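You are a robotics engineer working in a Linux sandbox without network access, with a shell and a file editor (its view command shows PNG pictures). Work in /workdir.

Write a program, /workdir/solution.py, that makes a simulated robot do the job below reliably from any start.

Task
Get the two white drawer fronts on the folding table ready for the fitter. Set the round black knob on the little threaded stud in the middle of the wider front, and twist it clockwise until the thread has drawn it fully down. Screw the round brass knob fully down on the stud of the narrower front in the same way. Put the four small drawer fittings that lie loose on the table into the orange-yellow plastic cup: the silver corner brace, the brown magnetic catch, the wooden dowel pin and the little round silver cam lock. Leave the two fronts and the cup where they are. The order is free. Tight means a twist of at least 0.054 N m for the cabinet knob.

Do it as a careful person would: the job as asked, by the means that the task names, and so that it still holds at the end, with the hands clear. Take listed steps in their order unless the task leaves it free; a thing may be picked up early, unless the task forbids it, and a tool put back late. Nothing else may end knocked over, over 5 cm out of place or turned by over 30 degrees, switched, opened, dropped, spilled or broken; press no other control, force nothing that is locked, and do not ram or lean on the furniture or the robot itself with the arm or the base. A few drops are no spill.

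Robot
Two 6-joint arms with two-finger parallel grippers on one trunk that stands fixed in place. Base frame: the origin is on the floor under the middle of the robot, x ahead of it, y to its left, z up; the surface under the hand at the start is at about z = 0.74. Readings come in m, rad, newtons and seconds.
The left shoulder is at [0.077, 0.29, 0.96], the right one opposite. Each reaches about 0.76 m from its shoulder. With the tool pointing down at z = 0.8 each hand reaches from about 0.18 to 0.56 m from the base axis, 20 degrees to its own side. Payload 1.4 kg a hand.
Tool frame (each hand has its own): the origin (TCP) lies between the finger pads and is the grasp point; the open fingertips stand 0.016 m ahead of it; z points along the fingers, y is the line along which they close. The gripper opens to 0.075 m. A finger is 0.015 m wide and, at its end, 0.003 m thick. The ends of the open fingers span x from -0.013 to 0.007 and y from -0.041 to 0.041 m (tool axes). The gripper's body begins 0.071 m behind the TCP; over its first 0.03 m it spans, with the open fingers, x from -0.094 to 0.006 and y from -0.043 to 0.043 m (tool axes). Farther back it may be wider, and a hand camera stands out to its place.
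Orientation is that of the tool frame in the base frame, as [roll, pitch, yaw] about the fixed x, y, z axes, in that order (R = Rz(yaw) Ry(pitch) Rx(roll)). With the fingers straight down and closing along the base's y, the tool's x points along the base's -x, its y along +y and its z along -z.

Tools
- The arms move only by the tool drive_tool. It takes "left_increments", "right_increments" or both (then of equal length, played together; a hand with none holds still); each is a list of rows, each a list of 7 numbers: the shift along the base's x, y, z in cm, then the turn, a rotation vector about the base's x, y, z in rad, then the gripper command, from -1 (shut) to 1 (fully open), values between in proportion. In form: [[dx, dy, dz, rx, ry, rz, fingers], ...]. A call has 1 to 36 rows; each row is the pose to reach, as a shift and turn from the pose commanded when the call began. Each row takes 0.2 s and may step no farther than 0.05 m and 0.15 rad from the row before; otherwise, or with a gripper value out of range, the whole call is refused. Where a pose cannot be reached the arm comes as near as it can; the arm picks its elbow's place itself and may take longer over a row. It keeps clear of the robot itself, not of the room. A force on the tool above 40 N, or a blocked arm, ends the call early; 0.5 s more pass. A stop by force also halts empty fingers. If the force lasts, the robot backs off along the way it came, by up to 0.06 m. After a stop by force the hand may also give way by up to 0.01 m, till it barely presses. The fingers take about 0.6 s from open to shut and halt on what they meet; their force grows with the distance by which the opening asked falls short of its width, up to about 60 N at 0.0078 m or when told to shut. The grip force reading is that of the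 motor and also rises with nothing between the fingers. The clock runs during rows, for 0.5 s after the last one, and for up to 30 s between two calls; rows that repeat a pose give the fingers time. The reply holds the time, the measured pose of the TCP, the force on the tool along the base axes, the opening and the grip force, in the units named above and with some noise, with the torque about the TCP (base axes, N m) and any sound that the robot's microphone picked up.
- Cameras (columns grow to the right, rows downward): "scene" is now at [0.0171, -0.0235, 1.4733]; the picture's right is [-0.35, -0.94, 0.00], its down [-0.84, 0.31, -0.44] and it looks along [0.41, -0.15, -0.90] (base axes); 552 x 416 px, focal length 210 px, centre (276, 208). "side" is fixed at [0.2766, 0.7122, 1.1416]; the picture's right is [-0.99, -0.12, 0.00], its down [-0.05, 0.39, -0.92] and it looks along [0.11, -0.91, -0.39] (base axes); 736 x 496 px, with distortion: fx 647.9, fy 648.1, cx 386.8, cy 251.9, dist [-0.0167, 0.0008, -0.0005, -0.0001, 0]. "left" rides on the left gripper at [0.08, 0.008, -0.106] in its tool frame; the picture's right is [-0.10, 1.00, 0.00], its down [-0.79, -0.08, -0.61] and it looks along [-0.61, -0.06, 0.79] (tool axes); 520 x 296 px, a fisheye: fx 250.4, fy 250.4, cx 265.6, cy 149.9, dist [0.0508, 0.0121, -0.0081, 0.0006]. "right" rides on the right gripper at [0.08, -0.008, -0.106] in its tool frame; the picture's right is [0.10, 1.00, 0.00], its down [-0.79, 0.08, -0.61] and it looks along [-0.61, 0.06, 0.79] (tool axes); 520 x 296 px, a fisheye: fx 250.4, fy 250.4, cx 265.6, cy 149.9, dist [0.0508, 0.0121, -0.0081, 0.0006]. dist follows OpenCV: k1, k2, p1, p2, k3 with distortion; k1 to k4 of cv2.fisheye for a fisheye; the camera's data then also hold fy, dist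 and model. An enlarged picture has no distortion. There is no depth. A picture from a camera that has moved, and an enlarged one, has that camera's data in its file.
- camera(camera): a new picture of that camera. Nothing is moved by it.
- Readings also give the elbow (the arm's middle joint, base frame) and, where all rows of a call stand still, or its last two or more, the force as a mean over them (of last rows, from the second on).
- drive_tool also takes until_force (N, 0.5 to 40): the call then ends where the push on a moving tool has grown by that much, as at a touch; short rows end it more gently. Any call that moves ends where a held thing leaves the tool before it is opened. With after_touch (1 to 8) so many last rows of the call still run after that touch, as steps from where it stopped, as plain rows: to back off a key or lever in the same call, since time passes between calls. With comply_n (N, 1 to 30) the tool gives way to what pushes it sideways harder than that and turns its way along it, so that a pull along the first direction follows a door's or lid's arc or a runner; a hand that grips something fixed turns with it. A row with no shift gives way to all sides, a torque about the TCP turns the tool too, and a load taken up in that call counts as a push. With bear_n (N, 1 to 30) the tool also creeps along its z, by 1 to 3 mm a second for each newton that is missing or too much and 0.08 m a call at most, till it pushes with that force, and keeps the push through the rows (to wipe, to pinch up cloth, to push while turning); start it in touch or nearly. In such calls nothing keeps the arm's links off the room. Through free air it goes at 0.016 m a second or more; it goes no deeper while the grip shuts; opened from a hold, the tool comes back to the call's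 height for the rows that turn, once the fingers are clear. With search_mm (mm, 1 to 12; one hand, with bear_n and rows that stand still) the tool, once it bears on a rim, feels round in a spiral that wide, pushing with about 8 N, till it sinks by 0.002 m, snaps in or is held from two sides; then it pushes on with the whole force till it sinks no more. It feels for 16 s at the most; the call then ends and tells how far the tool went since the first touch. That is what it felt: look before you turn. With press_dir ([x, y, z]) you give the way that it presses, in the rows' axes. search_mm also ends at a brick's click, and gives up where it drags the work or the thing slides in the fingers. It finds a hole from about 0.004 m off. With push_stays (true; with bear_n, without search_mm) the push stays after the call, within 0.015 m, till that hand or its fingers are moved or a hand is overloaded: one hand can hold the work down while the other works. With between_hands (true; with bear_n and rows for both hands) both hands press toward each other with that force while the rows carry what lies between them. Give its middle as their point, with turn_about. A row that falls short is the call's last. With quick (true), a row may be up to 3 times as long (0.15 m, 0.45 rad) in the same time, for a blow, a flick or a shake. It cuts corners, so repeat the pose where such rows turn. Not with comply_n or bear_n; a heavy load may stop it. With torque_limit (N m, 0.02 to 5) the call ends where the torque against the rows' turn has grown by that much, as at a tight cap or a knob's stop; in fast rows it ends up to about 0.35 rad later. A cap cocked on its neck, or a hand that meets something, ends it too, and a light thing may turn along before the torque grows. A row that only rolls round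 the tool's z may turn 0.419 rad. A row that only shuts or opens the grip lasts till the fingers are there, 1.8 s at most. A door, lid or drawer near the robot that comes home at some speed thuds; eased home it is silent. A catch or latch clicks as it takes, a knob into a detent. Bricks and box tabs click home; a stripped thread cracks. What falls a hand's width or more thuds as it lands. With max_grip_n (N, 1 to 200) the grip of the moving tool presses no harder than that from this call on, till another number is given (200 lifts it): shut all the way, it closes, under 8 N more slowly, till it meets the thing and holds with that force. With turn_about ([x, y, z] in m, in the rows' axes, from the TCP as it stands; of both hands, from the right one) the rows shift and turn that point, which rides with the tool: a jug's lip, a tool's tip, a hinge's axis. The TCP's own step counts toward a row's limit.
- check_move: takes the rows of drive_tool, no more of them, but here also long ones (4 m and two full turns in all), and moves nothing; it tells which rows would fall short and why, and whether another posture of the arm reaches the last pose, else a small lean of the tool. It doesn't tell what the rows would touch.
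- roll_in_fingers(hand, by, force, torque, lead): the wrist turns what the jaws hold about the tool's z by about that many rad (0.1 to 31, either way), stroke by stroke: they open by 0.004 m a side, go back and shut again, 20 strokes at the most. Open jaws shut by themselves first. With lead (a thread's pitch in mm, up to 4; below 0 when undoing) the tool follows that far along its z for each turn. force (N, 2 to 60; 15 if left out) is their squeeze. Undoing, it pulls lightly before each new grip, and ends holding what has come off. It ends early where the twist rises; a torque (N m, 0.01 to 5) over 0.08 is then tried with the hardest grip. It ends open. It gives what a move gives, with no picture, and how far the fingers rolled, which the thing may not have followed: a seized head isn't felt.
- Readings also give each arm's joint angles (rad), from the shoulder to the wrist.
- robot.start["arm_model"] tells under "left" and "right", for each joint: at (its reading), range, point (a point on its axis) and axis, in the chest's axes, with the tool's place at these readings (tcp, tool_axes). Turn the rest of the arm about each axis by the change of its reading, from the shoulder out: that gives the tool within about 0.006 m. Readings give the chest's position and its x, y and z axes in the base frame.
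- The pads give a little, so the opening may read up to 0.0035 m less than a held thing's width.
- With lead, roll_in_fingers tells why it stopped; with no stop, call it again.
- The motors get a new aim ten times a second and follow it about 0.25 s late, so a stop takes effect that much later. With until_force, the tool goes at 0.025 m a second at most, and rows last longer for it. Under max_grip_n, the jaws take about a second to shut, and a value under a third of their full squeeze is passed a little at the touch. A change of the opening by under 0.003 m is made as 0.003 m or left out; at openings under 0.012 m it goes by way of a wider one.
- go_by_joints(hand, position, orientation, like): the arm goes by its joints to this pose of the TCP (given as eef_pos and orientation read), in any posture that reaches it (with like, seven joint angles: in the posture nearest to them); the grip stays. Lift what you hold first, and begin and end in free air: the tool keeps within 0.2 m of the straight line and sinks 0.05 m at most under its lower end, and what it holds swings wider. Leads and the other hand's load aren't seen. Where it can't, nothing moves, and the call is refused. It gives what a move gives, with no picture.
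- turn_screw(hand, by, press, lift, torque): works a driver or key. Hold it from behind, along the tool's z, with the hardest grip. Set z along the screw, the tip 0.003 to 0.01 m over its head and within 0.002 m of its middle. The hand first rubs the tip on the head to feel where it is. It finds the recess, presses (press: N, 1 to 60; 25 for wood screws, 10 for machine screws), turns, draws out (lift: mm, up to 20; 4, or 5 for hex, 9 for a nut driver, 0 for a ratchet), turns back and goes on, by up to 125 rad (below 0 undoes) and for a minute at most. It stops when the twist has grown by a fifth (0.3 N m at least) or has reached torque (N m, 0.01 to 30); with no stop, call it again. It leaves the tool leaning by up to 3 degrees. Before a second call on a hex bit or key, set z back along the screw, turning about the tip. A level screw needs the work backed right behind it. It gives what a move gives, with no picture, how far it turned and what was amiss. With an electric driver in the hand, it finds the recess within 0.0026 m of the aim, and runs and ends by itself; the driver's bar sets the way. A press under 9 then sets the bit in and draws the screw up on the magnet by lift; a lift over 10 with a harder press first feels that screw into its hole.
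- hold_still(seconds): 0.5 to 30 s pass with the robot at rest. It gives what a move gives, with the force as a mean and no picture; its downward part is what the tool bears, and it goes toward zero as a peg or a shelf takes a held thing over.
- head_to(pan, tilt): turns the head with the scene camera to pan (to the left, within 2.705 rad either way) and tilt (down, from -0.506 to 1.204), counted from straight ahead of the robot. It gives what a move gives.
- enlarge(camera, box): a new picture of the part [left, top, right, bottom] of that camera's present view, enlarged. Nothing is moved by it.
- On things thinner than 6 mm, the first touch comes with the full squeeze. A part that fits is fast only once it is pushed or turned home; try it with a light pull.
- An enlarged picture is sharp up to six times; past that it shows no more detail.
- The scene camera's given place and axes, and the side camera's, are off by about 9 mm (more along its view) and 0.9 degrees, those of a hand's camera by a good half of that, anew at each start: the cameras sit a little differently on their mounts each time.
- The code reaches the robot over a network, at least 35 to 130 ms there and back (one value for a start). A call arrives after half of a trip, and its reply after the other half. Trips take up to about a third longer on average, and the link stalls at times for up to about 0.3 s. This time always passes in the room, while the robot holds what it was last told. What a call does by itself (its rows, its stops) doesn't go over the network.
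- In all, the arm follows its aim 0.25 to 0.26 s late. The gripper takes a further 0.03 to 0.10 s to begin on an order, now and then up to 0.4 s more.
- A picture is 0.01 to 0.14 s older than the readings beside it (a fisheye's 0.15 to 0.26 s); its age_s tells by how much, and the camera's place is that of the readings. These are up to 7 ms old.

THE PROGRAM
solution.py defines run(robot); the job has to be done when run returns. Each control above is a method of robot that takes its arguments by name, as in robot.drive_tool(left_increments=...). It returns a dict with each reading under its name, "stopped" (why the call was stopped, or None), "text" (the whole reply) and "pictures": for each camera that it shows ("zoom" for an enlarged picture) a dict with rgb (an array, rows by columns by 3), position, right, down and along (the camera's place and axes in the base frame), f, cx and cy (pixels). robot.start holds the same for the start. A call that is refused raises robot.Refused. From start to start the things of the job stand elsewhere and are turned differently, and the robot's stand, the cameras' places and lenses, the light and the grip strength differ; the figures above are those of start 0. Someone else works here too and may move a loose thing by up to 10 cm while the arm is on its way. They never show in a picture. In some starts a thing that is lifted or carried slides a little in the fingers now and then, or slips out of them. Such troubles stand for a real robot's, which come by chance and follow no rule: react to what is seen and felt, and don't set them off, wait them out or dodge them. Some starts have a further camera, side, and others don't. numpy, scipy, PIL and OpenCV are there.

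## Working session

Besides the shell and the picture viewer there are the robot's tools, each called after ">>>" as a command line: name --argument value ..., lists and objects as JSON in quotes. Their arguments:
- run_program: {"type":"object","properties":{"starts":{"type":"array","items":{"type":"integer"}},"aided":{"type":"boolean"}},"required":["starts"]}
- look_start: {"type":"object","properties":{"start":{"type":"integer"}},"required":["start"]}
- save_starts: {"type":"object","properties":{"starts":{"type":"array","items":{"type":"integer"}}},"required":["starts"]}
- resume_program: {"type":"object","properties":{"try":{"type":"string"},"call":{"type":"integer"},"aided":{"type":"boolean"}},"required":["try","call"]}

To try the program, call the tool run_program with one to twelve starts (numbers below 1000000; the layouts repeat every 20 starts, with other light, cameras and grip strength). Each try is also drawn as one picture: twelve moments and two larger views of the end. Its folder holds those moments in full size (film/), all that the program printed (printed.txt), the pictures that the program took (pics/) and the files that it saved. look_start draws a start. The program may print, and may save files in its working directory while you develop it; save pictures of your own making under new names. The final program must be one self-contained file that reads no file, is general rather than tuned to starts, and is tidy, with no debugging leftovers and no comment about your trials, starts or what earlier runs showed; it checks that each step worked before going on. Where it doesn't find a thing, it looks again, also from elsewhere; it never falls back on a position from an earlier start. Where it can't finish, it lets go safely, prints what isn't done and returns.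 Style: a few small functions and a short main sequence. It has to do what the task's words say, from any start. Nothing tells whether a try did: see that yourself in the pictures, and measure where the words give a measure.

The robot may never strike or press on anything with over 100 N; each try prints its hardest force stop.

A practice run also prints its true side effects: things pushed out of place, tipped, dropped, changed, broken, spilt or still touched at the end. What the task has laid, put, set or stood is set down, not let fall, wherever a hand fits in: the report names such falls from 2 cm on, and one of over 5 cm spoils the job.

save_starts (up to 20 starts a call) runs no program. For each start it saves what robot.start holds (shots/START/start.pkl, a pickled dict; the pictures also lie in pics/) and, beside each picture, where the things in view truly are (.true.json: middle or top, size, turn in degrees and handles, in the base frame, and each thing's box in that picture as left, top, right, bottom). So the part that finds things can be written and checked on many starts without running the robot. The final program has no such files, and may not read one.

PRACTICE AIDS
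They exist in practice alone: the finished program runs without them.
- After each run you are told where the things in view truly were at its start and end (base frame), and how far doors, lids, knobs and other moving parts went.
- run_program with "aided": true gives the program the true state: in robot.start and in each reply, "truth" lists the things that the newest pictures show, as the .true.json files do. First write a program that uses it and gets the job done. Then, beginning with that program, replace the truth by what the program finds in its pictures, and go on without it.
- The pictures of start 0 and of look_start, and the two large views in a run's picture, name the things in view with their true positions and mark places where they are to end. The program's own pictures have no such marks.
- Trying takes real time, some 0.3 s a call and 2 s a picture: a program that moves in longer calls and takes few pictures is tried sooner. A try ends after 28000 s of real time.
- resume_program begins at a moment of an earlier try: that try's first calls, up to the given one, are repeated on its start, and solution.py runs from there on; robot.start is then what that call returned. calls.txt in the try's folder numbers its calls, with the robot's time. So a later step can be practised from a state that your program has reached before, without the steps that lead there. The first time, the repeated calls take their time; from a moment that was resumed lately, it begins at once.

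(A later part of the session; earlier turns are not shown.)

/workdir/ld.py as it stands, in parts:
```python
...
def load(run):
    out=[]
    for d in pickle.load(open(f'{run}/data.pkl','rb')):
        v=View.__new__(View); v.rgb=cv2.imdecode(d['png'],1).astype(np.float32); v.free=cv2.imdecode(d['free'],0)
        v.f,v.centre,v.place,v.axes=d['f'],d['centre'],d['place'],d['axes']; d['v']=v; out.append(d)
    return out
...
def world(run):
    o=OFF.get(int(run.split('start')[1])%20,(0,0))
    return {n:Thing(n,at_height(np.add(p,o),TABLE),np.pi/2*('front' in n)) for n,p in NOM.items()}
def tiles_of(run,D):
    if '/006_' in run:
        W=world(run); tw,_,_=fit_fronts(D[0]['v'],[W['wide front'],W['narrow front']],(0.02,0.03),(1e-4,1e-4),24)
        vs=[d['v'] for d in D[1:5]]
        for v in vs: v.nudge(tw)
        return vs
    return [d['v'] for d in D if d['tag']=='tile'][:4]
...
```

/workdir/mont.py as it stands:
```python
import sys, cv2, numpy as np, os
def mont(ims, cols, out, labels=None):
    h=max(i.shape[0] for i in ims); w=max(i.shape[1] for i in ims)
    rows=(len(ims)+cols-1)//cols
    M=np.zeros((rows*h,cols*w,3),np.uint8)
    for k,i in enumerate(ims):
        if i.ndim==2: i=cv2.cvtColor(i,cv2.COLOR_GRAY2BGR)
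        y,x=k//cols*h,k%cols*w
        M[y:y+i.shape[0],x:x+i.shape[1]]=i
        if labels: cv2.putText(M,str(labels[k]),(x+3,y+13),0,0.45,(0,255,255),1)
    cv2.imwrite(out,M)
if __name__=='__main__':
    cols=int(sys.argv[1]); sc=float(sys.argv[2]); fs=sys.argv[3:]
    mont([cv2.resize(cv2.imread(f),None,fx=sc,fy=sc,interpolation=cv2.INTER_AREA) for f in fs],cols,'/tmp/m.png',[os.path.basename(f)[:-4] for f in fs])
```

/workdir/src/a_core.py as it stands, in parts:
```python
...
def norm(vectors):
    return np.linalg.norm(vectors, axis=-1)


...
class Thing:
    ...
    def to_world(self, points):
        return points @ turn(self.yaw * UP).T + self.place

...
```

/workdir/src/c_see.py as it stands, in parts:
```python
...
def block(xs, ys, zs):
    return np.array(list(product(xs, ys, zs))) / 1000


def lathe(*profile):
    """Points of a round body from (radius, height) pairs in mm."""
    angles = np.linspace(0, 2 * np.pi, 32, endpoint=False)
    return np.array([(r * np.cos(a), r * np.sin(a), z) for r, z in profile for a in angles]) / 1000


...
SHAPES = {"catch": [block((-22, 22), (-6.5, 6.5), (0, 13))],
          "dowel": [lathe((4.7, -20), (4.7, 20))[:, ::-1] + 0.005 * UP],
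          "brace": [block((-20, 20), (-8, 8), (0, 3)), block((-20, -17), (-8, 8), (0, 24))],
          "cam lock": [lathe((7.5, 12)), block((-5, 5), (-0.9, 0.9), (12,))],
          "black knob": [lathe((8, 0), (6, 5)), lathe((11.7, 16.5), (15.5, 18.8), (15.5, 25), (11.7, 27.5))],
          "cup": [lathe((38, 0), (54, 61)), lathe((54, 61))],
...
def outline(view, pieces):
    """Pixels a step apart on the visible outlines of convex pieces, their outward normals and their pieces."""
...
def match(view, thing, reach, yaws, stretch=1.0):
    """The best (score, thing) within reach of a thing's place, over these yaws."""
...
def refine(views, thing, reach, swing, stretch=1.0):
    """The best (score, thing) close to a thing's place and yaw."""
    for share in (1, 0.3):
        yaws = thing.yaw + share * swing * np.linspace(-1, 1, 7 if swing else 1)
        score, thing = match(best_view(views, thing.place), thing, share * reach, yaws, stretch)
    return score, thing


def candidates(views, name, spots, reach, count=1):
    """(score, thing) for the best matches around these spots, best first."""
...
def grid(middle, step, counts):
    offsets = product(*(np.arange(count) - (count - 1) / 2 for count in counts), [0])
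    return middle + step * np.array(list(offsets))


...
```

View /tmp/m.png

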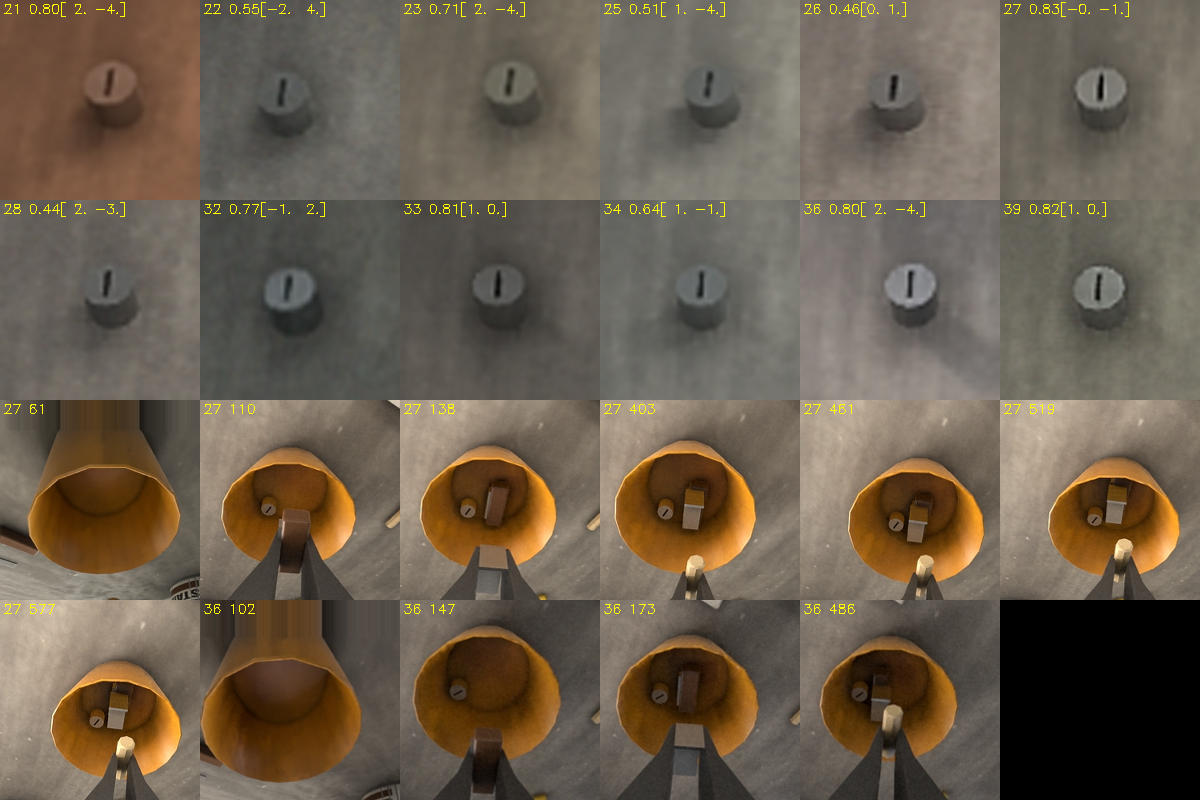

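```bash
cd /workdir; cat > t_cam.py <<'E'
from ld import *
import ld,sys
V={'top+slot':[lathe((7.5, 12)), block((-5, 5), (-0.9, 0.9), (12,))],
   'body+top+slot':[lathe((7.5,0),(7.5,12)),lathe((7.5, 12)), block((-5, 5), (-0.9, 0.9), (12,))],
   'body+slot':[lathe((7.5,0),(7.5,12)), block((-5, 5), (-0.9, 0.9), (12,))]}
def stencil2(w):
    def st(view, thing, half, middle, stretch):
        pattern = np.zeros((2 * half + 1, 2 * half + 1), complex)
        pixels, normals, own = outline(view, [thing.to_world(p) for p in SHAPES[thing.name]])
        columns, rows = np.clip(np.rint(pixels - middle).astype(int) + half, 0, 2 * half).T
        wt=np.where(own==own.max(),w,1.)
        np.add.at(pattern, (rows, columns), wt * (normals @ [1, 1j]) ** 2)
        return np.dstack([pattern.real, pattern.imag]).astype(np.float32) / wt.sum()
    return st
runs=['runs/010_start%d'%k for k in (22,25,26,28,34,39)]
data=[]
for run in runs:
    D=load(run); W=world(run); vs=tiles_of(run,D)
    off=candidates(vs,'brass knob',[W['brass knob'].place],0.03)[0][1].place-W['brass knob'].place
    data.append((W,vs,off,[d['v'] for d in D if d['tag']=='cam lock'][-2:]))
for name,w in (('top+slot',1),('top+slot',2.5),('body+top+slot',1),('body+top+slot',2.5),('body+slot',1),('body+slot',2.5)):
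    SHAPES['cam lock']=V[name]; ld.stencil=stencil2(w); s=''
    for W,vs,off,H in data:
        mid=(W['wide front'].place+W['narrow front'].place)/2
        c=candidates(vs,'cam lock',grid(mid+[0.04,0,0],0.09,(7,9)),0.05,8)
        c=[(sc,t) for sc,t in c if all(norm(t.place-off-o.place)>0.035 for n,o in W.items() if n!='cam lock' and 'front' not in n)]
        tr=[x for x,t in c if norm(t.place-off-W['cam lock'].place)<.015]; fa=[x for x,t in c if norm(t.place-off-W['cam lock'].place)>=.015]
        s+=f" | {max(tr+[0]):.2f} f{max(fa+[0]):.2f} H"+','.join('%.2f'%refine([h],W['cam lock'],0.025,1.05)[0] for h in H)
    print(name,w,s,flush=True)
E
timeout 570 python3 t_cam.py
```

```text
Traceback (most recent call last):
  File "/workdir/t_cam.py", line 25, in <module>
    c=candidates(vs,'cam lock',grid(mid+[0.04,0,0],0.09,(7,9)),0.05,8)
  File "c_see", line 139, in candidates
  File "c_see", line 117, in match
cv2.error: OpenCV(4.12.0) /io/opencv/modules/imgproc/src/templmatch.cpp:1168: error: (-215:Assertion failed) (depth == CV_8U || depth == CV_32F) && type == _templ.type() && _img.dims() <= 2 in function 'matchTemplate'
```

```bash
cd /workdir; sed -i 's|/ wt.sum()|/ float(wt.sum())|' t_cam.py; timeout 570 python3 t_cam.py
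```

```text
top+slot 1  | 0.54 f0.35 H0.91,0.91 | 0.52 f0.41 H0.91,0.91 | 0.43 f0.40 H0.00,0.00 | 0.45 f0.37 H0.91,0.91 | 0.64 f0.39 H0.90,0.90 | 0.83 f0.40 H0.91,0.89
top+slot 2.5  | 0.59 f0.47 H0.89,0.90 | 0.59 f0.50 H0.89,0.89 | 0.51 f0.50 H0.00,0.00 | 0.52 f0.50 H0.89,0.88 | 0.66 f0.48 H0.87,0.88 | 0.79 f0.52 H0.90,0.88
body+top+slot 1  | 0.52 f0.37 H0.70,0.75 | 0.57 f0.38 H0.75,0.73 | 0.51 f0.30 H0.00,0.00 | 0.54 f0.31 H0.71,0.67 | 0.60 f0.37 H0.68,0.67 | 0.72 f0.29 H0.74,0.70
body+top+slot 2.5  | 0.56 f0.45 H0.74,0.78 | 0.61 f0.42 H0.77,0.75 | 0.55 f0.35 H0.00,0.00 | 0.58 f0.39 H0.74,0.72 | 0.62 f0.41 H0.71,0.71 | 0.72 f0.41 H0.77,0.74
body+slot 1  | 0.46 f0.39 H0.63,0.70 | 0.55 f0.38 H0.70,0.67 | 0.51 f0.31 H0.00,0.00 | 0.52 f0.31 H0.65,0.62 | 0.53 f0.41 H0.61,0.58 | 0.67 f0.32 H0.68,0.64
body+slot 2.5  | 0.53 f0.47 H0.70,0.76 | 0.60 f0.43 H0.73,0.71 | 0.56 f0.42 H0.00,0.00 | 0.57 f0.40 H0.70,0.68 | 0.58 f0.49 H0.68,0.65 | 0.68 f0.37 H0.74,0.71
```

```bash
cd /workdir; cat > t_a.py <<'E'
import re,glob
for f in sorted(glob.glob('runs/010*/dev.txt')):
    s='';H=[70,35,12,0,0];k=0
    for l in open(f):
        if l.startswith('== '): nm=l.split()[1]
        m=re.match(r'  release lean (\S+) low (\S+).*room (\S+)',l)
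        if m: s+=f"\n  {nm:6}L{float(m[1]):.0f} low{float(m[2]):.0f} r{float(m[3]):.0f}:"; k=0
        m=re.match(r'  in cup \[(.*?)\].*F \[(.*?)\]',l)
        if m: s+=f" {float(m[1].split()[2])-H[k]:+.0f}/{float(m[2].split()[2]):.0f}"; k+=1
        m=re.match(r"   # \d+ (\[\(.*)",l)
        if m and k:
            T=eval(m[1]); key={'dowel':'dowel ','cam':'cam lo','catch':'magnet','brace':'corner'}[nm]
            s+=' foot '+str([round(t[4]*1000-744) for t in T if t[0]==key]); k=0
    print(f[9:-8],s.replace('\n',' |'))
E
python3 t_a.py; grep -B8 'TROUBLE' runs/010_start33/dev.txt | cut -c1-170 | head -12
```

```text
start21  |  catch L44 low19 r6: +1/0 +1/2 +1/2 -2/2 -2/2 foot [13] |  brace L48 low30 r9: -4/-1 +8/1 +3/-0 -1/1 -1/1 foot [22]
start22  |  dowel L24 low8 r13: -2/-0 -16/-1 +6/-1 +3/2 +7/2 foot [5] |  cam   L24 low8 r9: -1/1 -8/1 -3/-2 +11/2 +5/2 foot [9] |  catch L24 low8 r10: -2/-2 -0/0 +1/1 +12/4 +12/6 foot [17] |  brace L24 low13 r8: +3/-0 -2/1 +3/1 +9/4 +8/5 foot [21]
start23  |  dowel L28 low8 r9: -1/-0 -2/-0 +3/1 -2/0 -2/0 foot [1] |  cam   L32 low8 r10: +2/1 -2/1 -4/1 +7/4 +7/5 foot [9]
start25  |  dowel L28 low8 r9: +1/-1 +1/1 +2/3 -1/2 -1/2 foot [2] |  catch L28 low8 r8: -1/1 +3/2 -3/2 +4/2 +3/4 foot [7] |  brace L24 low13 r8: +3/-0 -2/1 +2/2 +9/4 +8/5 foot [19] |  cam   L36 low8 r8: +1/1 +2/2 +3/2 +8/4 +8/6 foot [11]
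start26  |  dowel L28 low8 r10: -4/-0 -8/0 +12/1 +1/1 +1/1 foot [7] |  catch L24 low8 r10: -4/-1 -0/0 +6/1 +0/2 +0/2 foot [5] |  brace L24 low13 r9: +5/-0 +0/1 +3/1 +5/2 -2/1 foot [10]
start27  |  cam   L48 low19 r8: -1/-1 +1/1 +6/2 -3/2 -3/2 foot [10] |  catch L16 low8 r15: +8/-1 -14/-0 +9/0 +0/-0 +0/-0 foot [5] |  brace L12 low8 r10: +1/-1 -13/-0 +5/0 +10/3 +10/4 foot [13] |  dowel L16 low8 r18: -6/2 -0/1 +15/7 +25/12 |  dowel L20 low8 r15: -3/-0 +1/1 +20/7 +23/11 |  dowel L16 low8 r18: +4/-0 -4/2 +12/7 +23/10 |  dowel L16 low8 r18: +4/-1 -7/1 +15/4 +23/11
start28  |  dowel L28 low8 r9: +6/0 +0/1 -6/0 +4/2 -1/1 foot [2] |  catch L28 low8 r8: +4/1 +1/2 -0/1 +5/4 +5/4 foot [6] |  brace L28 low19 r8: +2/0 +0/2 -0/2 +5/1 +4/3 foot [19] |  cam   L32 low8 r10: +3/2 +1/2 +1/2 +12/4 +12/6 foot [15]
start32  |  dowel L48 low19 r6: -3/0 +1/1 -3/3 +3/2 +3/2 foot [16] |  cam   L52 low19 r4: -3/-1 +5/1 -1/2 +3/1 +3/1 foot [17]
start33  |  dowel L52 low19 r5: +4/0 +2/2 -2/2 -1/0 -1/0 foot [12] |  catch L32 low13 r9: +2/1 +2/1 -1/2 +3/0 +3/0 foot [9] |  brace L28 low19 r8: -3/0 -4/-2 +11/2 +8/2 +6/3 foot [21] |  cam   L52 low19 r7: +3/2 -0/1 -3/0 +3/2 +3/2 foot [16]
start34  |  dowel L28 low8 r11: +4/1 +3/2 -1/2 +0/1 +0/1 foot [2] |  catch L28 low8 r9: -1/-0 +2/1 -0/1 +6/3 +6/3 foot [10] |  brace L28 low19 r9: +2/0 +1/1 -2/1 +6/2 +6/5 foot [21] |  cam   L52 low19 r3: -7/-1 +4/2 +4/1 +10/4 +9/4 foot [23]
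start36  |  cam   L44 low13 r8: +1/-1 +5/2 -2/0 +0/1 +0/1 foot [8] |  catch L12 low8 r13: +3/2 +0/2 -2/0 +1/2 +1/2 foot [0] |  brace L12 low8 r10: +6/-0 -2/2 +1/4 +12/7 +12/10 foot [12] |  dowel L16 low8 r17: +0/2 +7/2 +25/10
start39  |  dowel L36 low8 r9: +7/2 -1/1 -1/2 +4/2 -3/-0 foot [0] |  cam   L36 low8 r9: +7/1 +2/2 -0/2 +5/3 +5/3 foot [8] |  catch L8 low8 r9: -0/1 +2/1 +1/1 +4/4 +4/3 foot [7] |  brace L8 low8 r12: -0/3 +1/3 +8/5 +19/12 +18/17 foot [21]
== cam lock 52 349 108.0
  grasp left [574.9 128.4 757. ] z [23.  -7.7] y [18.1 54.4  0. ] 41.0
   spot cam lock 0.9 [ 4.4 -0.3] 0.0
   spot cam lock 0.9 [0. 0.] 0.0
  down 1.0 1.8 # 64 t 127.8 tcp [578.  127.8 758.8] z [22.7 -7.8] j6 0.007 F [-0.9  0.2  2.9] T [0.06 0.04 0.05] w 0.041 0.1
  touch 1.8 lean 25.0 off [-0.5  1.   0. ]
  gripped # 66 t 131.6 tcp [579.5 127.2 759.1] z [23.  -7.9] j6 0.007 F [-1.  -0.5  2.3] T [0.06 0.08 0.02] w 0.0139 20.9
   spot cup 0.32 [ 7.6 -4.3] 0.0
TROUBLE cam lock the cup is not where it was 70
```

```bash
cd /workdir && cat mk.sh && wc -l src/*.py && cat src/a_core.py src/b_arm.py
```

```text
#!/bin/bash
# mk.sh [final | extra.py]
cd /workdir/src
if [ "$1" = final ]; then cat a_core.py b_arm.py c_see.py d_plan.py e_job.py | grep -v '#dev$' > ../solution.py
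else cat a_core.py b_arm.py c_see.py d_plan.py dev_log.py e_job.py $1 > ../solution.py; fi
python3 -m py_compile ../solution.py && wc -l ../solution.py
  200 src/a_core.py
  238 src/b_arm.py
  234 src/c_see.py
  115 src/d_plan.py
   33 src/dev_data.py
   32 src/dev_knob.py
   25 src/dev_knob2.py
   34 src/dev_log.py
  391 src/e_job.py
 1302 total
"""Put four drawer fittings into the cup and screw two knobs onto their drawer fronts."""
import copy
from contextlib import suppress
from dataclasses import dataclass, replace
from functools import lru_cache
from itertools import product

import cv2
import numpy as np
from scipy import ndimage
from scipy.optimize import least_squares
from scipy.spatial.transform import Rotation

TABLE = 0.74
FACE = TABLE + 0.019                       # top of a drawer front
SIZES = {"wide front": (0.28, 0.17, 0.019), "narrow front": (0.28, 0.12, 0.019), "cup": (0.108, 0.108, 0.061),
         "black knob": (0.032, 0.032, 0.029), "brass knob": (0.032, 0.032, 0.029),
         "catch": (0.044, 0.016, 0.013), "dowel": (0.04, 0.0095, 0.01), "cam lock": (0.015, 0.015, 0.012),
         "brace": (0.04, 0.016, 0.024), "stud": (0.004, 0.004, 0.0085)}
FITTINGS = ("dowel", "cam lock", "catch", "brace")
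FRONT_OF = {"black knob": "wide front", "brass knob": "narrow front"}
CUP_FLOOR_RADIUS = 0.037
BEVELS = np.array([0.0018, 0.0018, 0.0003])  # by how much a front's flat face is smaller than the front
UP = np.array([0.0, 0.0, 1.0])
DOWN = np.diag([-1.0, 1.0, -1.0])          # tool axes with the fingers straight down
FULL_OPENING = 0.075
TIP = np.array([0.006, 0.0, 0.016])        # the fingertips' corner on the camera's side (tool frame)
WIDE_BOX = [80, 0, 440, 230]               # parts of a hand camera's view
LOOK_BOX = [156, 0, 376, 200]
NEAR_BOX = [186, 50, 346, 210]


class Trouble(Exception):
    """A step did not work."""


# ---------------------------------------------------------------- geometry

def turn(vector):
    return cv2.Rodrigues(np.array(vector, float))[0]


def turn_vector(matrix):
    return Rotation.from_matrix(matrix).as_rotvec()


def norm(vectors):
    return np.linalg.norm(vectors, axis=-1)


def unit(vectors):
    return vectors / norm(vectors)[..., None]


def at_height(point, z):
    return np.array([point[0], point[1], z])


def twist_about(pivot, point):
    """Shift and turn at a point for small turns about the base axes through a pivot."""
    return np.vstack([np.cross(np.eye(3), point - pivot).T, np.eye(3)])


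class View:
    """An enlarged (pinhole) picture with the pose of its camera."""

    def __init__(self, picture):
        self.rgb = picture["rgb"].astype(np.float32)
        self.free = np.ones(self.rgb.shape[:2], np.uint8)      # not hidden by the hand
        self.f = picture["f"]
        self.centre = np.array([picture["cx"], picture["cy"]]) - 0.5
        self.place = np.array(picture["position"], float)
        self.axes = turn(turn_vector(np.column_stack([picture[k] for k in ("right", "down", "along")])))

    def nudge(self, twist):
        self.place, self.axes = self.place + twist[:3], turn(twist[3:]) @ self.axes

    def pixels(self, points, twist=np.zeros(6)):
        local = (points - self.place - twist[:3]) @ turn(twist[3:]) @ self.axes
        return local[..., :2] / np.maximum(local[..., 2:], 1e-3) * self.f + self.centre

    def on_level(self, pixels, z):
        rays = np.insert((np.asarray(pixels) - self.centre) / self.f, 2, 1.0, axis=-1) @ self.axes.T
        return self.place + rays * (z - self.place[2]) / rays[..., 2:]


def sample(image, pixels):
    return ndimage.map_coordinates(image, [pixels[..., 1], pixels[..., 0]], order=1, output=np.float32)


def peak_offsets(response, offsets):
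    """Where each row of a response peaks, to a fraction of a step, and how high."""
    rows, k = np.arange(len(response)), response[:, 1:-1].argmax(1) + 1
    before, top, after = (response[rows, k + i] for i in (-1, 0, 1))
    fraction = np.clip(0.5 * (before - after) / np.minimum(before - 2 * top + after, -1e-9), -1, 1)
    return offsets[k] + fraction * (offsets[1] - offsets[0]), top


# ---------------------------------------------------------------- the fronts as landmarks

@dataclass
class Thing:
    """Something on the table: the middle of its underside, and the direction of its length."""
    name: str
    place: np.ndarray
    yaw: float = 0.0

    @property
    def size(self):
        return np.array(SIZES[self.name])

    def shifted(self, change):
        return Thing(self.name, self.place + [change[0], change[1], 0], self.yaw + change[2])

    def to_world(self, points):
        return points @ turn(self.yaw * UP).T + self.place

    def overlaps(self, other):
        if other.name == "cup":
            return norm((self.place - other.place)[:2]) < CUP_FLOOR_RADIUS + 0.005
        return other.distance(self.place + self.size * UP / 2) < 0.004

    def distance(self, points):
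        """From points to the thing's box, or to the cup's wall."""
        local = (points - self.place) @ turn(self.yaw * UP)
        if self.name != "cup":
            return norm(np.maximum(abs(local - self.size * UP / 2) - self.size / 2, 0))
        wall = np.array([self.size[0] / 2 - CUP_FLOOR_RADIUS, self.size[2]])
        section = np.stack([norm(local[..., :2]) - CUP_FLOOR_RADIUS, local[..., 2]], -1)
        return norm(section - np.clip(section @ wall / (wall @ wall), 0, 1)[..., None] * wall)


def rim(fronts):
    """Points along the edges of the fronts' faces, and the edges' directions (anticlockwise)."""
    unit_corners = np.array([[-0.5, -0.5, 1], [0.5, -0.5, 1], [0.5, 0.5, 1], [-0.5, 0.5, 1]])
    corners = np.array([front.to_world(unit_corners * (front.size - BEVELS)) for front in fronts])
    sides = (np.roll(corners, -1, 1) - corners).reshape(-1, 1, 3)
    points = corners.reshape(-1, 1, 3) + np.linspace(0.04, 0.96, 40)[:, None] * sides
    return points.reshape(-1, 3), np.repeat(unit(sides[:, 0]), 40, 0)


def white_edges(view, points, directions, reach, twist):
    """Where the white face ends near these rim points: pixels, outward normals and which were seen."""
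    pixels = view.pixels(points, twist)
    along = unit(view.pixels(points + 1e-3 * directions, twist) - pixels)
    normals = np.column_stack([-along[:, 1], along[:, 0]])
    offsets = np.arange(-reach - 3, reach + 3.1, 0.5)
    lines = pixels[:, None] + offsets[:, None] * normals[:, None]
    white = sample(view.rgb.min(2), lines)
    free = ndimage.minimum_filter1d(sample(view.free, lines), 13, axis=1) > 0.99
    drop = -ndimage.gaussian_filter1d(white, 1.6, axis=1, order=1) * free
    shifts, heights = peak_offsets((drop * white / (white.max(1)[:, None] + 1) ** 2)[:, 5:-5], offsets[5:-5])
    return pixels + shifts[:, None] * normals, normals, (heights > 0.012) & free[:, len(offsets) // 2]


def fit_fronts(view, fronts, camera_play, front_play, reach=36):
    """Move the camera and the fronts, each within its play (m, rad), till the edges agree with the picture.

    Gives the camera's twist, its covariance and the fronts as moved."""
    spread = np.concatenate([np.repeat(camera_play, 3), np.tile(np.repeat(front_play, [2, 1]), len(fronts))])
    changes = np.zeros(len(spread))

    def moved(trial):
        return [front.shifted(change) for front, change in zip(fronts, trial[6:].reshape(-1, 3))]

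    def misfit(trial):
        gaps = ((view.pixels(rim(moved(trial))[0], trial[:6]) - edges) * normals).sum(1)
        return np.append(gaps[seen], trial / spread)

    for search in np.geomspace(reach, 3, 6):
        edges, normals, seen = white_edges(view, *rim(moved(changes)), search, changes[:6])
        fit = least_squares(misfit, changes, loss="cauchy", f_scale=max(search / 6, 0.7), x_scale=spread, xtol=1e-4)
        changes = fit.x
    in_sight = (sample(view.free, view.pixels(rim(moved(changes))[0], changes[:6])) > 0.99).sum()
    if (abs(fit.fun[:seen.sum()]) < 1.2).sum() < max(0.65 * in_sight, 20):
        raise Trouble("the front's edges are not where they were")
    return changes[:6], np.linalg.inv(fit.jac.T @ fit.jac + np.diag(spread ** -2.0))[:6, :6], moved(changes)


def fingertip_pixels(view, expected):
    """The two dark fingertips against a white front, near where they are expected."""
    grey, tips = view.rgb.mean(2), []
    across = unit(expected[1] - expected[0])
    ahead = np.array([across[1], -across[0]])
    steps = np.arange(-60, 60, 0.25)
    for guess in expected:
        grid = guess + steps[:, None, None] * ahead + steps[None, :, None] * across
        patch = sample(grey, np.clip(grid, 0, len(grey) - 1))
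        dark, light = np.percentile(patch, [3, 75])
        labels, _ = ndimage.label(patch < (dark + light) / 2)
        if dark > 0.6 * light or not labels[0].any():
            raise Trouble("the fingertips do not stand out")
        finger = labels == np.bincount(labels[0][labels[0] > 0]).argmax()
        end = np.nonzero(finger.any(1))[0].max()
        if not 30 < end < len(steps) - 5 or finger[end - 24].sum() > 120:
            raise Trouble("the fingertips do not stand out")
        tips.append(guess + steps[end] * ahead + steps[finger[end - 24]].mean() * across)
    return np.array(tips)


# ---------------------------------------------------------------- an arm

HOME_ANGLES = np.array([0.3, 0.7, 0.0, 1.5, 0.8, 1.57, 0.0])
STICK = np.array([0.0025, 0.01, 0.0, 0.0048, 0.003, 0.005, 0.005])     # each joint's lag under its friction
# The errors of the readings: joint offsets, shift and turn of the foot, turn of the camera.
DOUBT = np.diag(np.repeat([0.025, 0.04, 0.02, 0.006, 0.005], [4, 3, 3, 3, 3]) ** 2)
CRUISE = TABLE + 0.125
HOVER = 0.08                               # height above a grasp from which the hand camera looks
CUP_ENTRY = 0.07
LONGEST_SPAN = 0.508
KNOB_GRIP = 0.03                           # the TCP above the foot of a held knob
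KNOB_OPENING = 0.052
RELEASE_ROOM = 0.01
GRIP_FORCE = 25
PRESS = 0.004                              # lowering the aim by this presses with about 2 N
PULL = 0.015                               # raising it by this overcomes the joints' friction and pulls as much
FINE_TURN = 0.06
MOST_TORQUE = 0.45
LOOSE = (0.015, 0.1)                       # the play (m, rad) of a front that may have been pushed
STUD_HEIGHT = 0.008
LEAD = 0.004 / (2 * np.pi)                 # the thread draws the knob down by this for each radian


def eased(steps):
    """Shares of a way that is so many full steps long, begun and ended gently."""
    speeds = np.array([0.5, *np.ones(int(steps)), 0.55, 0.3, 0.12] if steps > 0.3 else [0.6, 0.4, 0])
    return np.cumsum(speeds) / speeds.sum()


class Arm:
    """One arm. Poses are true ones: the readings plus the errors learnt from the hand camera."""

    def __init__(self, robot, side):
        self.robot, self.side, self.reading = robot, side, robot.start
        self.model = {key: np.array(value, float) for key, value in robot.start["arm_model"][side].items()}
        self.model["axis"] /= np.maximum(norm(self.model["axis"]), 0.5)[:, None]
        self.model["tool_axes"] = turn(turn_vector(self.model["tool_axes"].T))
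        self.chest = np.array(robot.start["chest position"])
        self.foot = self.chest + self.model["point"][0]
        self.opening = FULL_OPENING
        self.load = None                   # the grasp with which it has taken something
        self.knows_mount = self.calibrated = False
        self.lead = np.zeros(7)            # how far each joint's aim lies ahead of it
        self.mount = np.zeros(3)           # shift of the camera on the hand (tool frame)
        self.errors, self.doubt = np.zeros(len(DOUBT)), DOUBT

    def read(self, name):
        return np.array(self.reading[f"{self.side}_{name}"], float)

    def kinematics(self, angles):
        """Tool position, tool axes and Jacobian at these joint angles."""
        axes, origin, hinges, pivots = np.eye(3), self.chest, [], []
        for hinge, pivot, change in zip(self.model["axis"], self.model["point"], angles - self.model["at"]):
            hinges.append(axes @ hinge)
            pivots.append(axes @ pivot + origin)
            axes = axes @ turn(hinge * change)
            origin = pivots[-1] - axes @ pivot
        tcp = axes @ self.model["tcp"] + origin
        return tcp, axes @ self.model["tool_axes"], np.hstack([np.cross(hinges, tcp - pivots), hinges]).T

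    def error_map(self, tcp, axes, jacobian, point, camera=False):
        """How the errors shift and turn a point of the hand."""
        joints = np.vstack([jacobian[:3] + np.cross(jacobian[3:].T, point - tcp).T, jacobian[3:]])
        on_mount = twist_about(tcp + axes @ TIP, point) @ axes
        return np.hstack([joints, np.eye(6, 3), twist_about(self.foot, point), camera * on_mount])

    def errors_at(self, point, camera=False):
        return self.error_map(*self.kinematics(self.read("joint angles")), point, camera)

    def pose(self):
        tcp = self.read("eef_pos")
        twist = self.errors_at(tcp) @ self.errors
        return tcp + twist[:3], turn(twist[3:]) @ Rotation.from_euler("xyz", self.read("orientation")).as_matrix()

    def angles_for(self, tcp, axes, start=None, spare=0.0):
        """Joint angles that reach a pose, with this share of room to spare; None if there are none."""
        room = np.array([0.05, 0.05, 0.0, 0.36, 0.02, 0.05, 0.03]) + spare * np.array([1, 1, 0, 2, 1, 1, 1]) / 10
        low, high = self.model["range"][:, 0] + room, self.model["range"][:, 1] - room
        angles, weights = HOME_ANGLES if start is None else start, np.repeat([1.0, 0.2], 3)
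        for _ in range(16):
            at, now, jacobian = self.kinematics(angles)
            twist = self.error_map(at, now, jacobian, at) @ self.errors
            miss = np.append(tcp - at - twist[:3], turn_vector(turn(-twist[3:]) @ axes @ now.T)) * weights
            if norm(miss) < 1e-4:
                return angles
            jacobian = jacobian * weights[:, None]
            step = jacobian.T @ np.linalg.solve(jacobian @ jacobian.T + 2e-5 * np.eye(6), miss)
            angles = np.clip(angles + np.clip(step, -0.6, 0.6), low, high)
        return None

    def span(self, tcp, axes):
        """From the shoulder to the wrist's first joint, for a hand that leans in the arm's plane."""
        wrist = tcp + axes @ [-0.044, 0, -0.2405] - self.foot
        lean = np.arccos(min(-axes[2, 2], 1))
        return np.hypot(norm(wrist[..., :2]) - 0.02 - 0.04 * np.cos(lean), wrist[..., 2] - 0.041 - 0.04 * np.sin(lean))

    def path_through(self, poses):
        path = [self.read("joint angles")]
        for tcp, axes in poses:
            path.append(self.angles_for(tcp, axes, path[-1]))
            if path[-1] is None:
                raise Trouble("out of reach")
        return path[1:]

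    def drive(self, twists, **options):
        """Play shifts and turns, counted from the present aim. Gives why the call was stopped, or None."""
        grip = 2 * self.opening / FULL_OPENING - 1
        rows = [[*map(float, twist * np.repeat([100, 1], 3)), float(grip)] for twist in twists]
        self.reading = self.robot.drive_tool(**{f"{self.side}_increments": rows}, **options)
        if self.reading["stopped"]:
            self.lead = np.zeros(7)
        return self.reading["stopped"]

    def follow(self, path, **options):
        """Go through joint angles, aiming each joint ahead by what its friction holds it back."""
        for piece in np.array_split(np.array(path), (len(path) - 1) // 36 + 1):
            last = self.read("joint angles")
            tcp, axes, _ = self.kinematics(last + self.lead)
            twists = []
            for angles in piece:
                self.lead = np.clip(self.lead + np.clip(4 * (angles - last), -STICK, STICK), -STICK, STICK)
                at, now, _ = self.kinematics(angles + self.lead)
                twists.append(np.append(at - tcp, turn_vector(now @ axes.T)))
                last = angles
            if self.drive(twists, **options):
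                break
        return self.reading["stopped"]

    def move(self, tcp, axes=None, stride=0.025):
        """Go straight to a pose."""
        at, now = self.pose()
        turning = np.zeros(3) if axes is None else turn_vector(axes @ now.T)
        bend = abs(self.path_through([(tcp, turn(turning) @ now)])[0] - self.read("joint angles")).max()
        shares = eased(max(norm(tcp - at) / stride, norm(turning) / 0.1, bend / 0.1))
        if self.follow(self.path_through([(at + s * (tcp - at), turn(s * turning) @ now) for s in shares])):
            raise Trouble(self.reading["stopped"])

    def bear(self, depth):
        """Lower the aim, so that the soft arm presses on what it touches; below 0 it eases or pulls."""
        self.drive([np.append(-share * depth * UP, [0, 0, 0]) for share in (0.5, 1, 1)])

    def travel(self, tcp, axes):
        """Go by the joints to a pose in free air."""
        start, goal = self.read("joint angles"), self.angles_for(tcp, axes)
        if goal is None:
            raise Trouble("out of reach")
        speed = np.max([abs(self.kinematics(angles)[2] @ (goal - start)).reshape(2, 3) for angles in (start, goal)], 0)
        if self.follow(start + np.outer(eased((norm(speed) / [0.033, 0.11]).max()), goal - start)):
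            raise Trouble(self.reading["stopped"])

    def settle(self, tcp, axes, within=0.0005):
        """Reach a pose exactly, each joint arriving the way it turns when the hand sinks."""
        self.move(tcp, axes)
        goal = self.path_through([(tcp, axes)])[0]
        rising = np.linalg.pinv(self.kinematics(goal)[2])[:, 2]
        back = np.where(rising < -0.15, -1, 1) * (STICK + 0.006) * (STICK > 0)
        for _ in range(4):
            self.follow([goal + share * back for share in (0.6, 1, 1, 0.6, 0.3, 0.1, 0, 0)])
            at, now = self.pose()
            if norm(at - tcp) < within and norm(turn_vector(now @ axes.T)) < 15 * within:
                break

    def grip(self, opening, **options):
        self.opening = opening
        self.drive([np.zeros(6)] * 3, **options)
        return float(self.read("width"))

    def look(self, box=WIDE_BOX):
        """A picture from the hand camera, with its true pose and the hand masked out."""
        self.reading = self.robot.hold_still(seconds=0.5)
        view = View(self.robot.enlarge(camera=self.side, box=box)["pictures"]["zoom"])
        tcp, axes = self.pose()
        view.meta = dict(side=self.side, q=self.read('joint angles'), errors=self.errors, mount=self.mount, raw=(view.place, view.axes), pose=(tcp, axes), w=self.read('width'), F=self.read('force'), n=self.robot.n)  #dev
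        view.nudge(self.errors_at(view.place, camera=True) @ self.errors + np.append(axes @ self.mount, [0, 0, 0]))
        half = self.read("width") / 2
        finger = np.array([[x, half + y, z] for xs, ys, z in (((0.009, -0.014), (-0.002, 0.006), 0.018),
                                                              ((0.012, -0.1), (-0.004, 0.033), -0.06))
                           for x in xs for y in ys])
        body = np.array([[x, y, z] for x in (0.015, -0.1) for y in (-0.08, 0.08) for z in (-0.06, -0.12)])
        for solid in (finger, finger * [1, -1, 1], body):
            cv2.fillConvexPoly(view.free, cv2.convexHull(view.pixels(tcp + solid @ axes.T).astype(np.int32)), 0)
        return view

    def learn_mount(self):
        """Find the camera's place on the hand from the open fingertips, seen against a front."""
        view = self.look(NEAR_BOX)
        tcp, axes = self.pose()
        tips = tcp + (TIP + np.outer([-1, 1], [0, self.read("width") / 2 + 0.0014, 0])) @ axes.T
        seen = fingertip_pixels(view, view.pixels(tips))
        fit = least_squares(lambda shift: (view.pixels(tips - shift) - seen).ravel(), np.zeros(3), x_scale=0.001)
        if norm(fit.x) > 0.02 or abs(fit.fun).max() > 5:
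            raise Trouble("the fingertips are not where they should be")
        self.mount, self.knows_mount = self.mount + axes.T @ fit.x, True

    def learn_errors(self, front, front_play=(0.001, 0.004), reach=36):
        """Look at a front and update the errors by it (a Kalman step). Gives the front as seen."""
        view = self.look()
        keep('calib', view, self.robot, q=self.read('joint angles'), front=(front.name, front.place, front.yaw))  #dev
        twist, noise, (front,) = fit_fronts(view, [front], (0.03, 0.08), front_play, reach)
        effect = self.errors_at(view.place, camera=True)
        play = 0.003 ** 2 * effect[:, :7] @ effect[:, :7].T + np.diag(np.repeat([0.0004, 0.002], 3) ** 2)
        weights = np.linalg.inv(effect @ self.doubt @ effect.T + noise + play)
        log('   surprise', round(twist @ weights @ twist, 1))  #dev
        if twist @ weights @ twist > 100:
            raise Trouble("the front is not where it was")
        gain = self.doubt @ effect.T @ weights
        self.errors = self.errors + gain @ twist
        self.doubt = self.doubt - gain @ effect @ self.doubt
        rest = twist - effect @ gain @ twist
        log('   learn', mm(twist[:3]), dg(twist[3:]), 'rest', mm(rest[:3]), dg(rest[3:]))  #dev
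        return Thing(front.name, view.place + (front.place - view.place - rest[:3]) @ turn(rest[3:]),
                     front.yaw - rest[5])

    def bearing(self, point):
        return np.arctan2(point[1] - self.foot[1], point[0] - self.foot[0])

    def facing(self, point, swing=0.0, lean=0.0):
        """Tool axes at a point: the fingers lean away from the shoulder and are swung about themselves."""
        return turn(self.bearing(point) * UP) @ turn([0, -lean, 0]) @ turn(swing * UP) @ DOWN

    def above(self, tcp, axes):
        """The place over a pose, or as near as the arm gets, where the hand is clear of all on the table."""
        places = [at_height(tcp + share * (self.foot - tcp), CRUISE) for share in (0, 0.03, 0.06, 0.1)]
        return next((place for place in places if self.angles_for(place, axes, spare=0.5) is not None), places[-1])

    def rise(self):
        tcp, axes = self.pose()
        if tcp[2] < CRUISE - 0.01:
            self.move(self.above(tcp, axes), axes)

    def park(self):
        """Go up and aside, out of the head camera's view of the table."""
        rest = at_height(self.foot + [0.19, 0.17 * np.sign(self.foot[1]), 0], TABLE + 0.23)
        if norm(self.pose()[0] - rest) > 0.03:
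            self.rise()
            self.travel(rest, DOWN)
```

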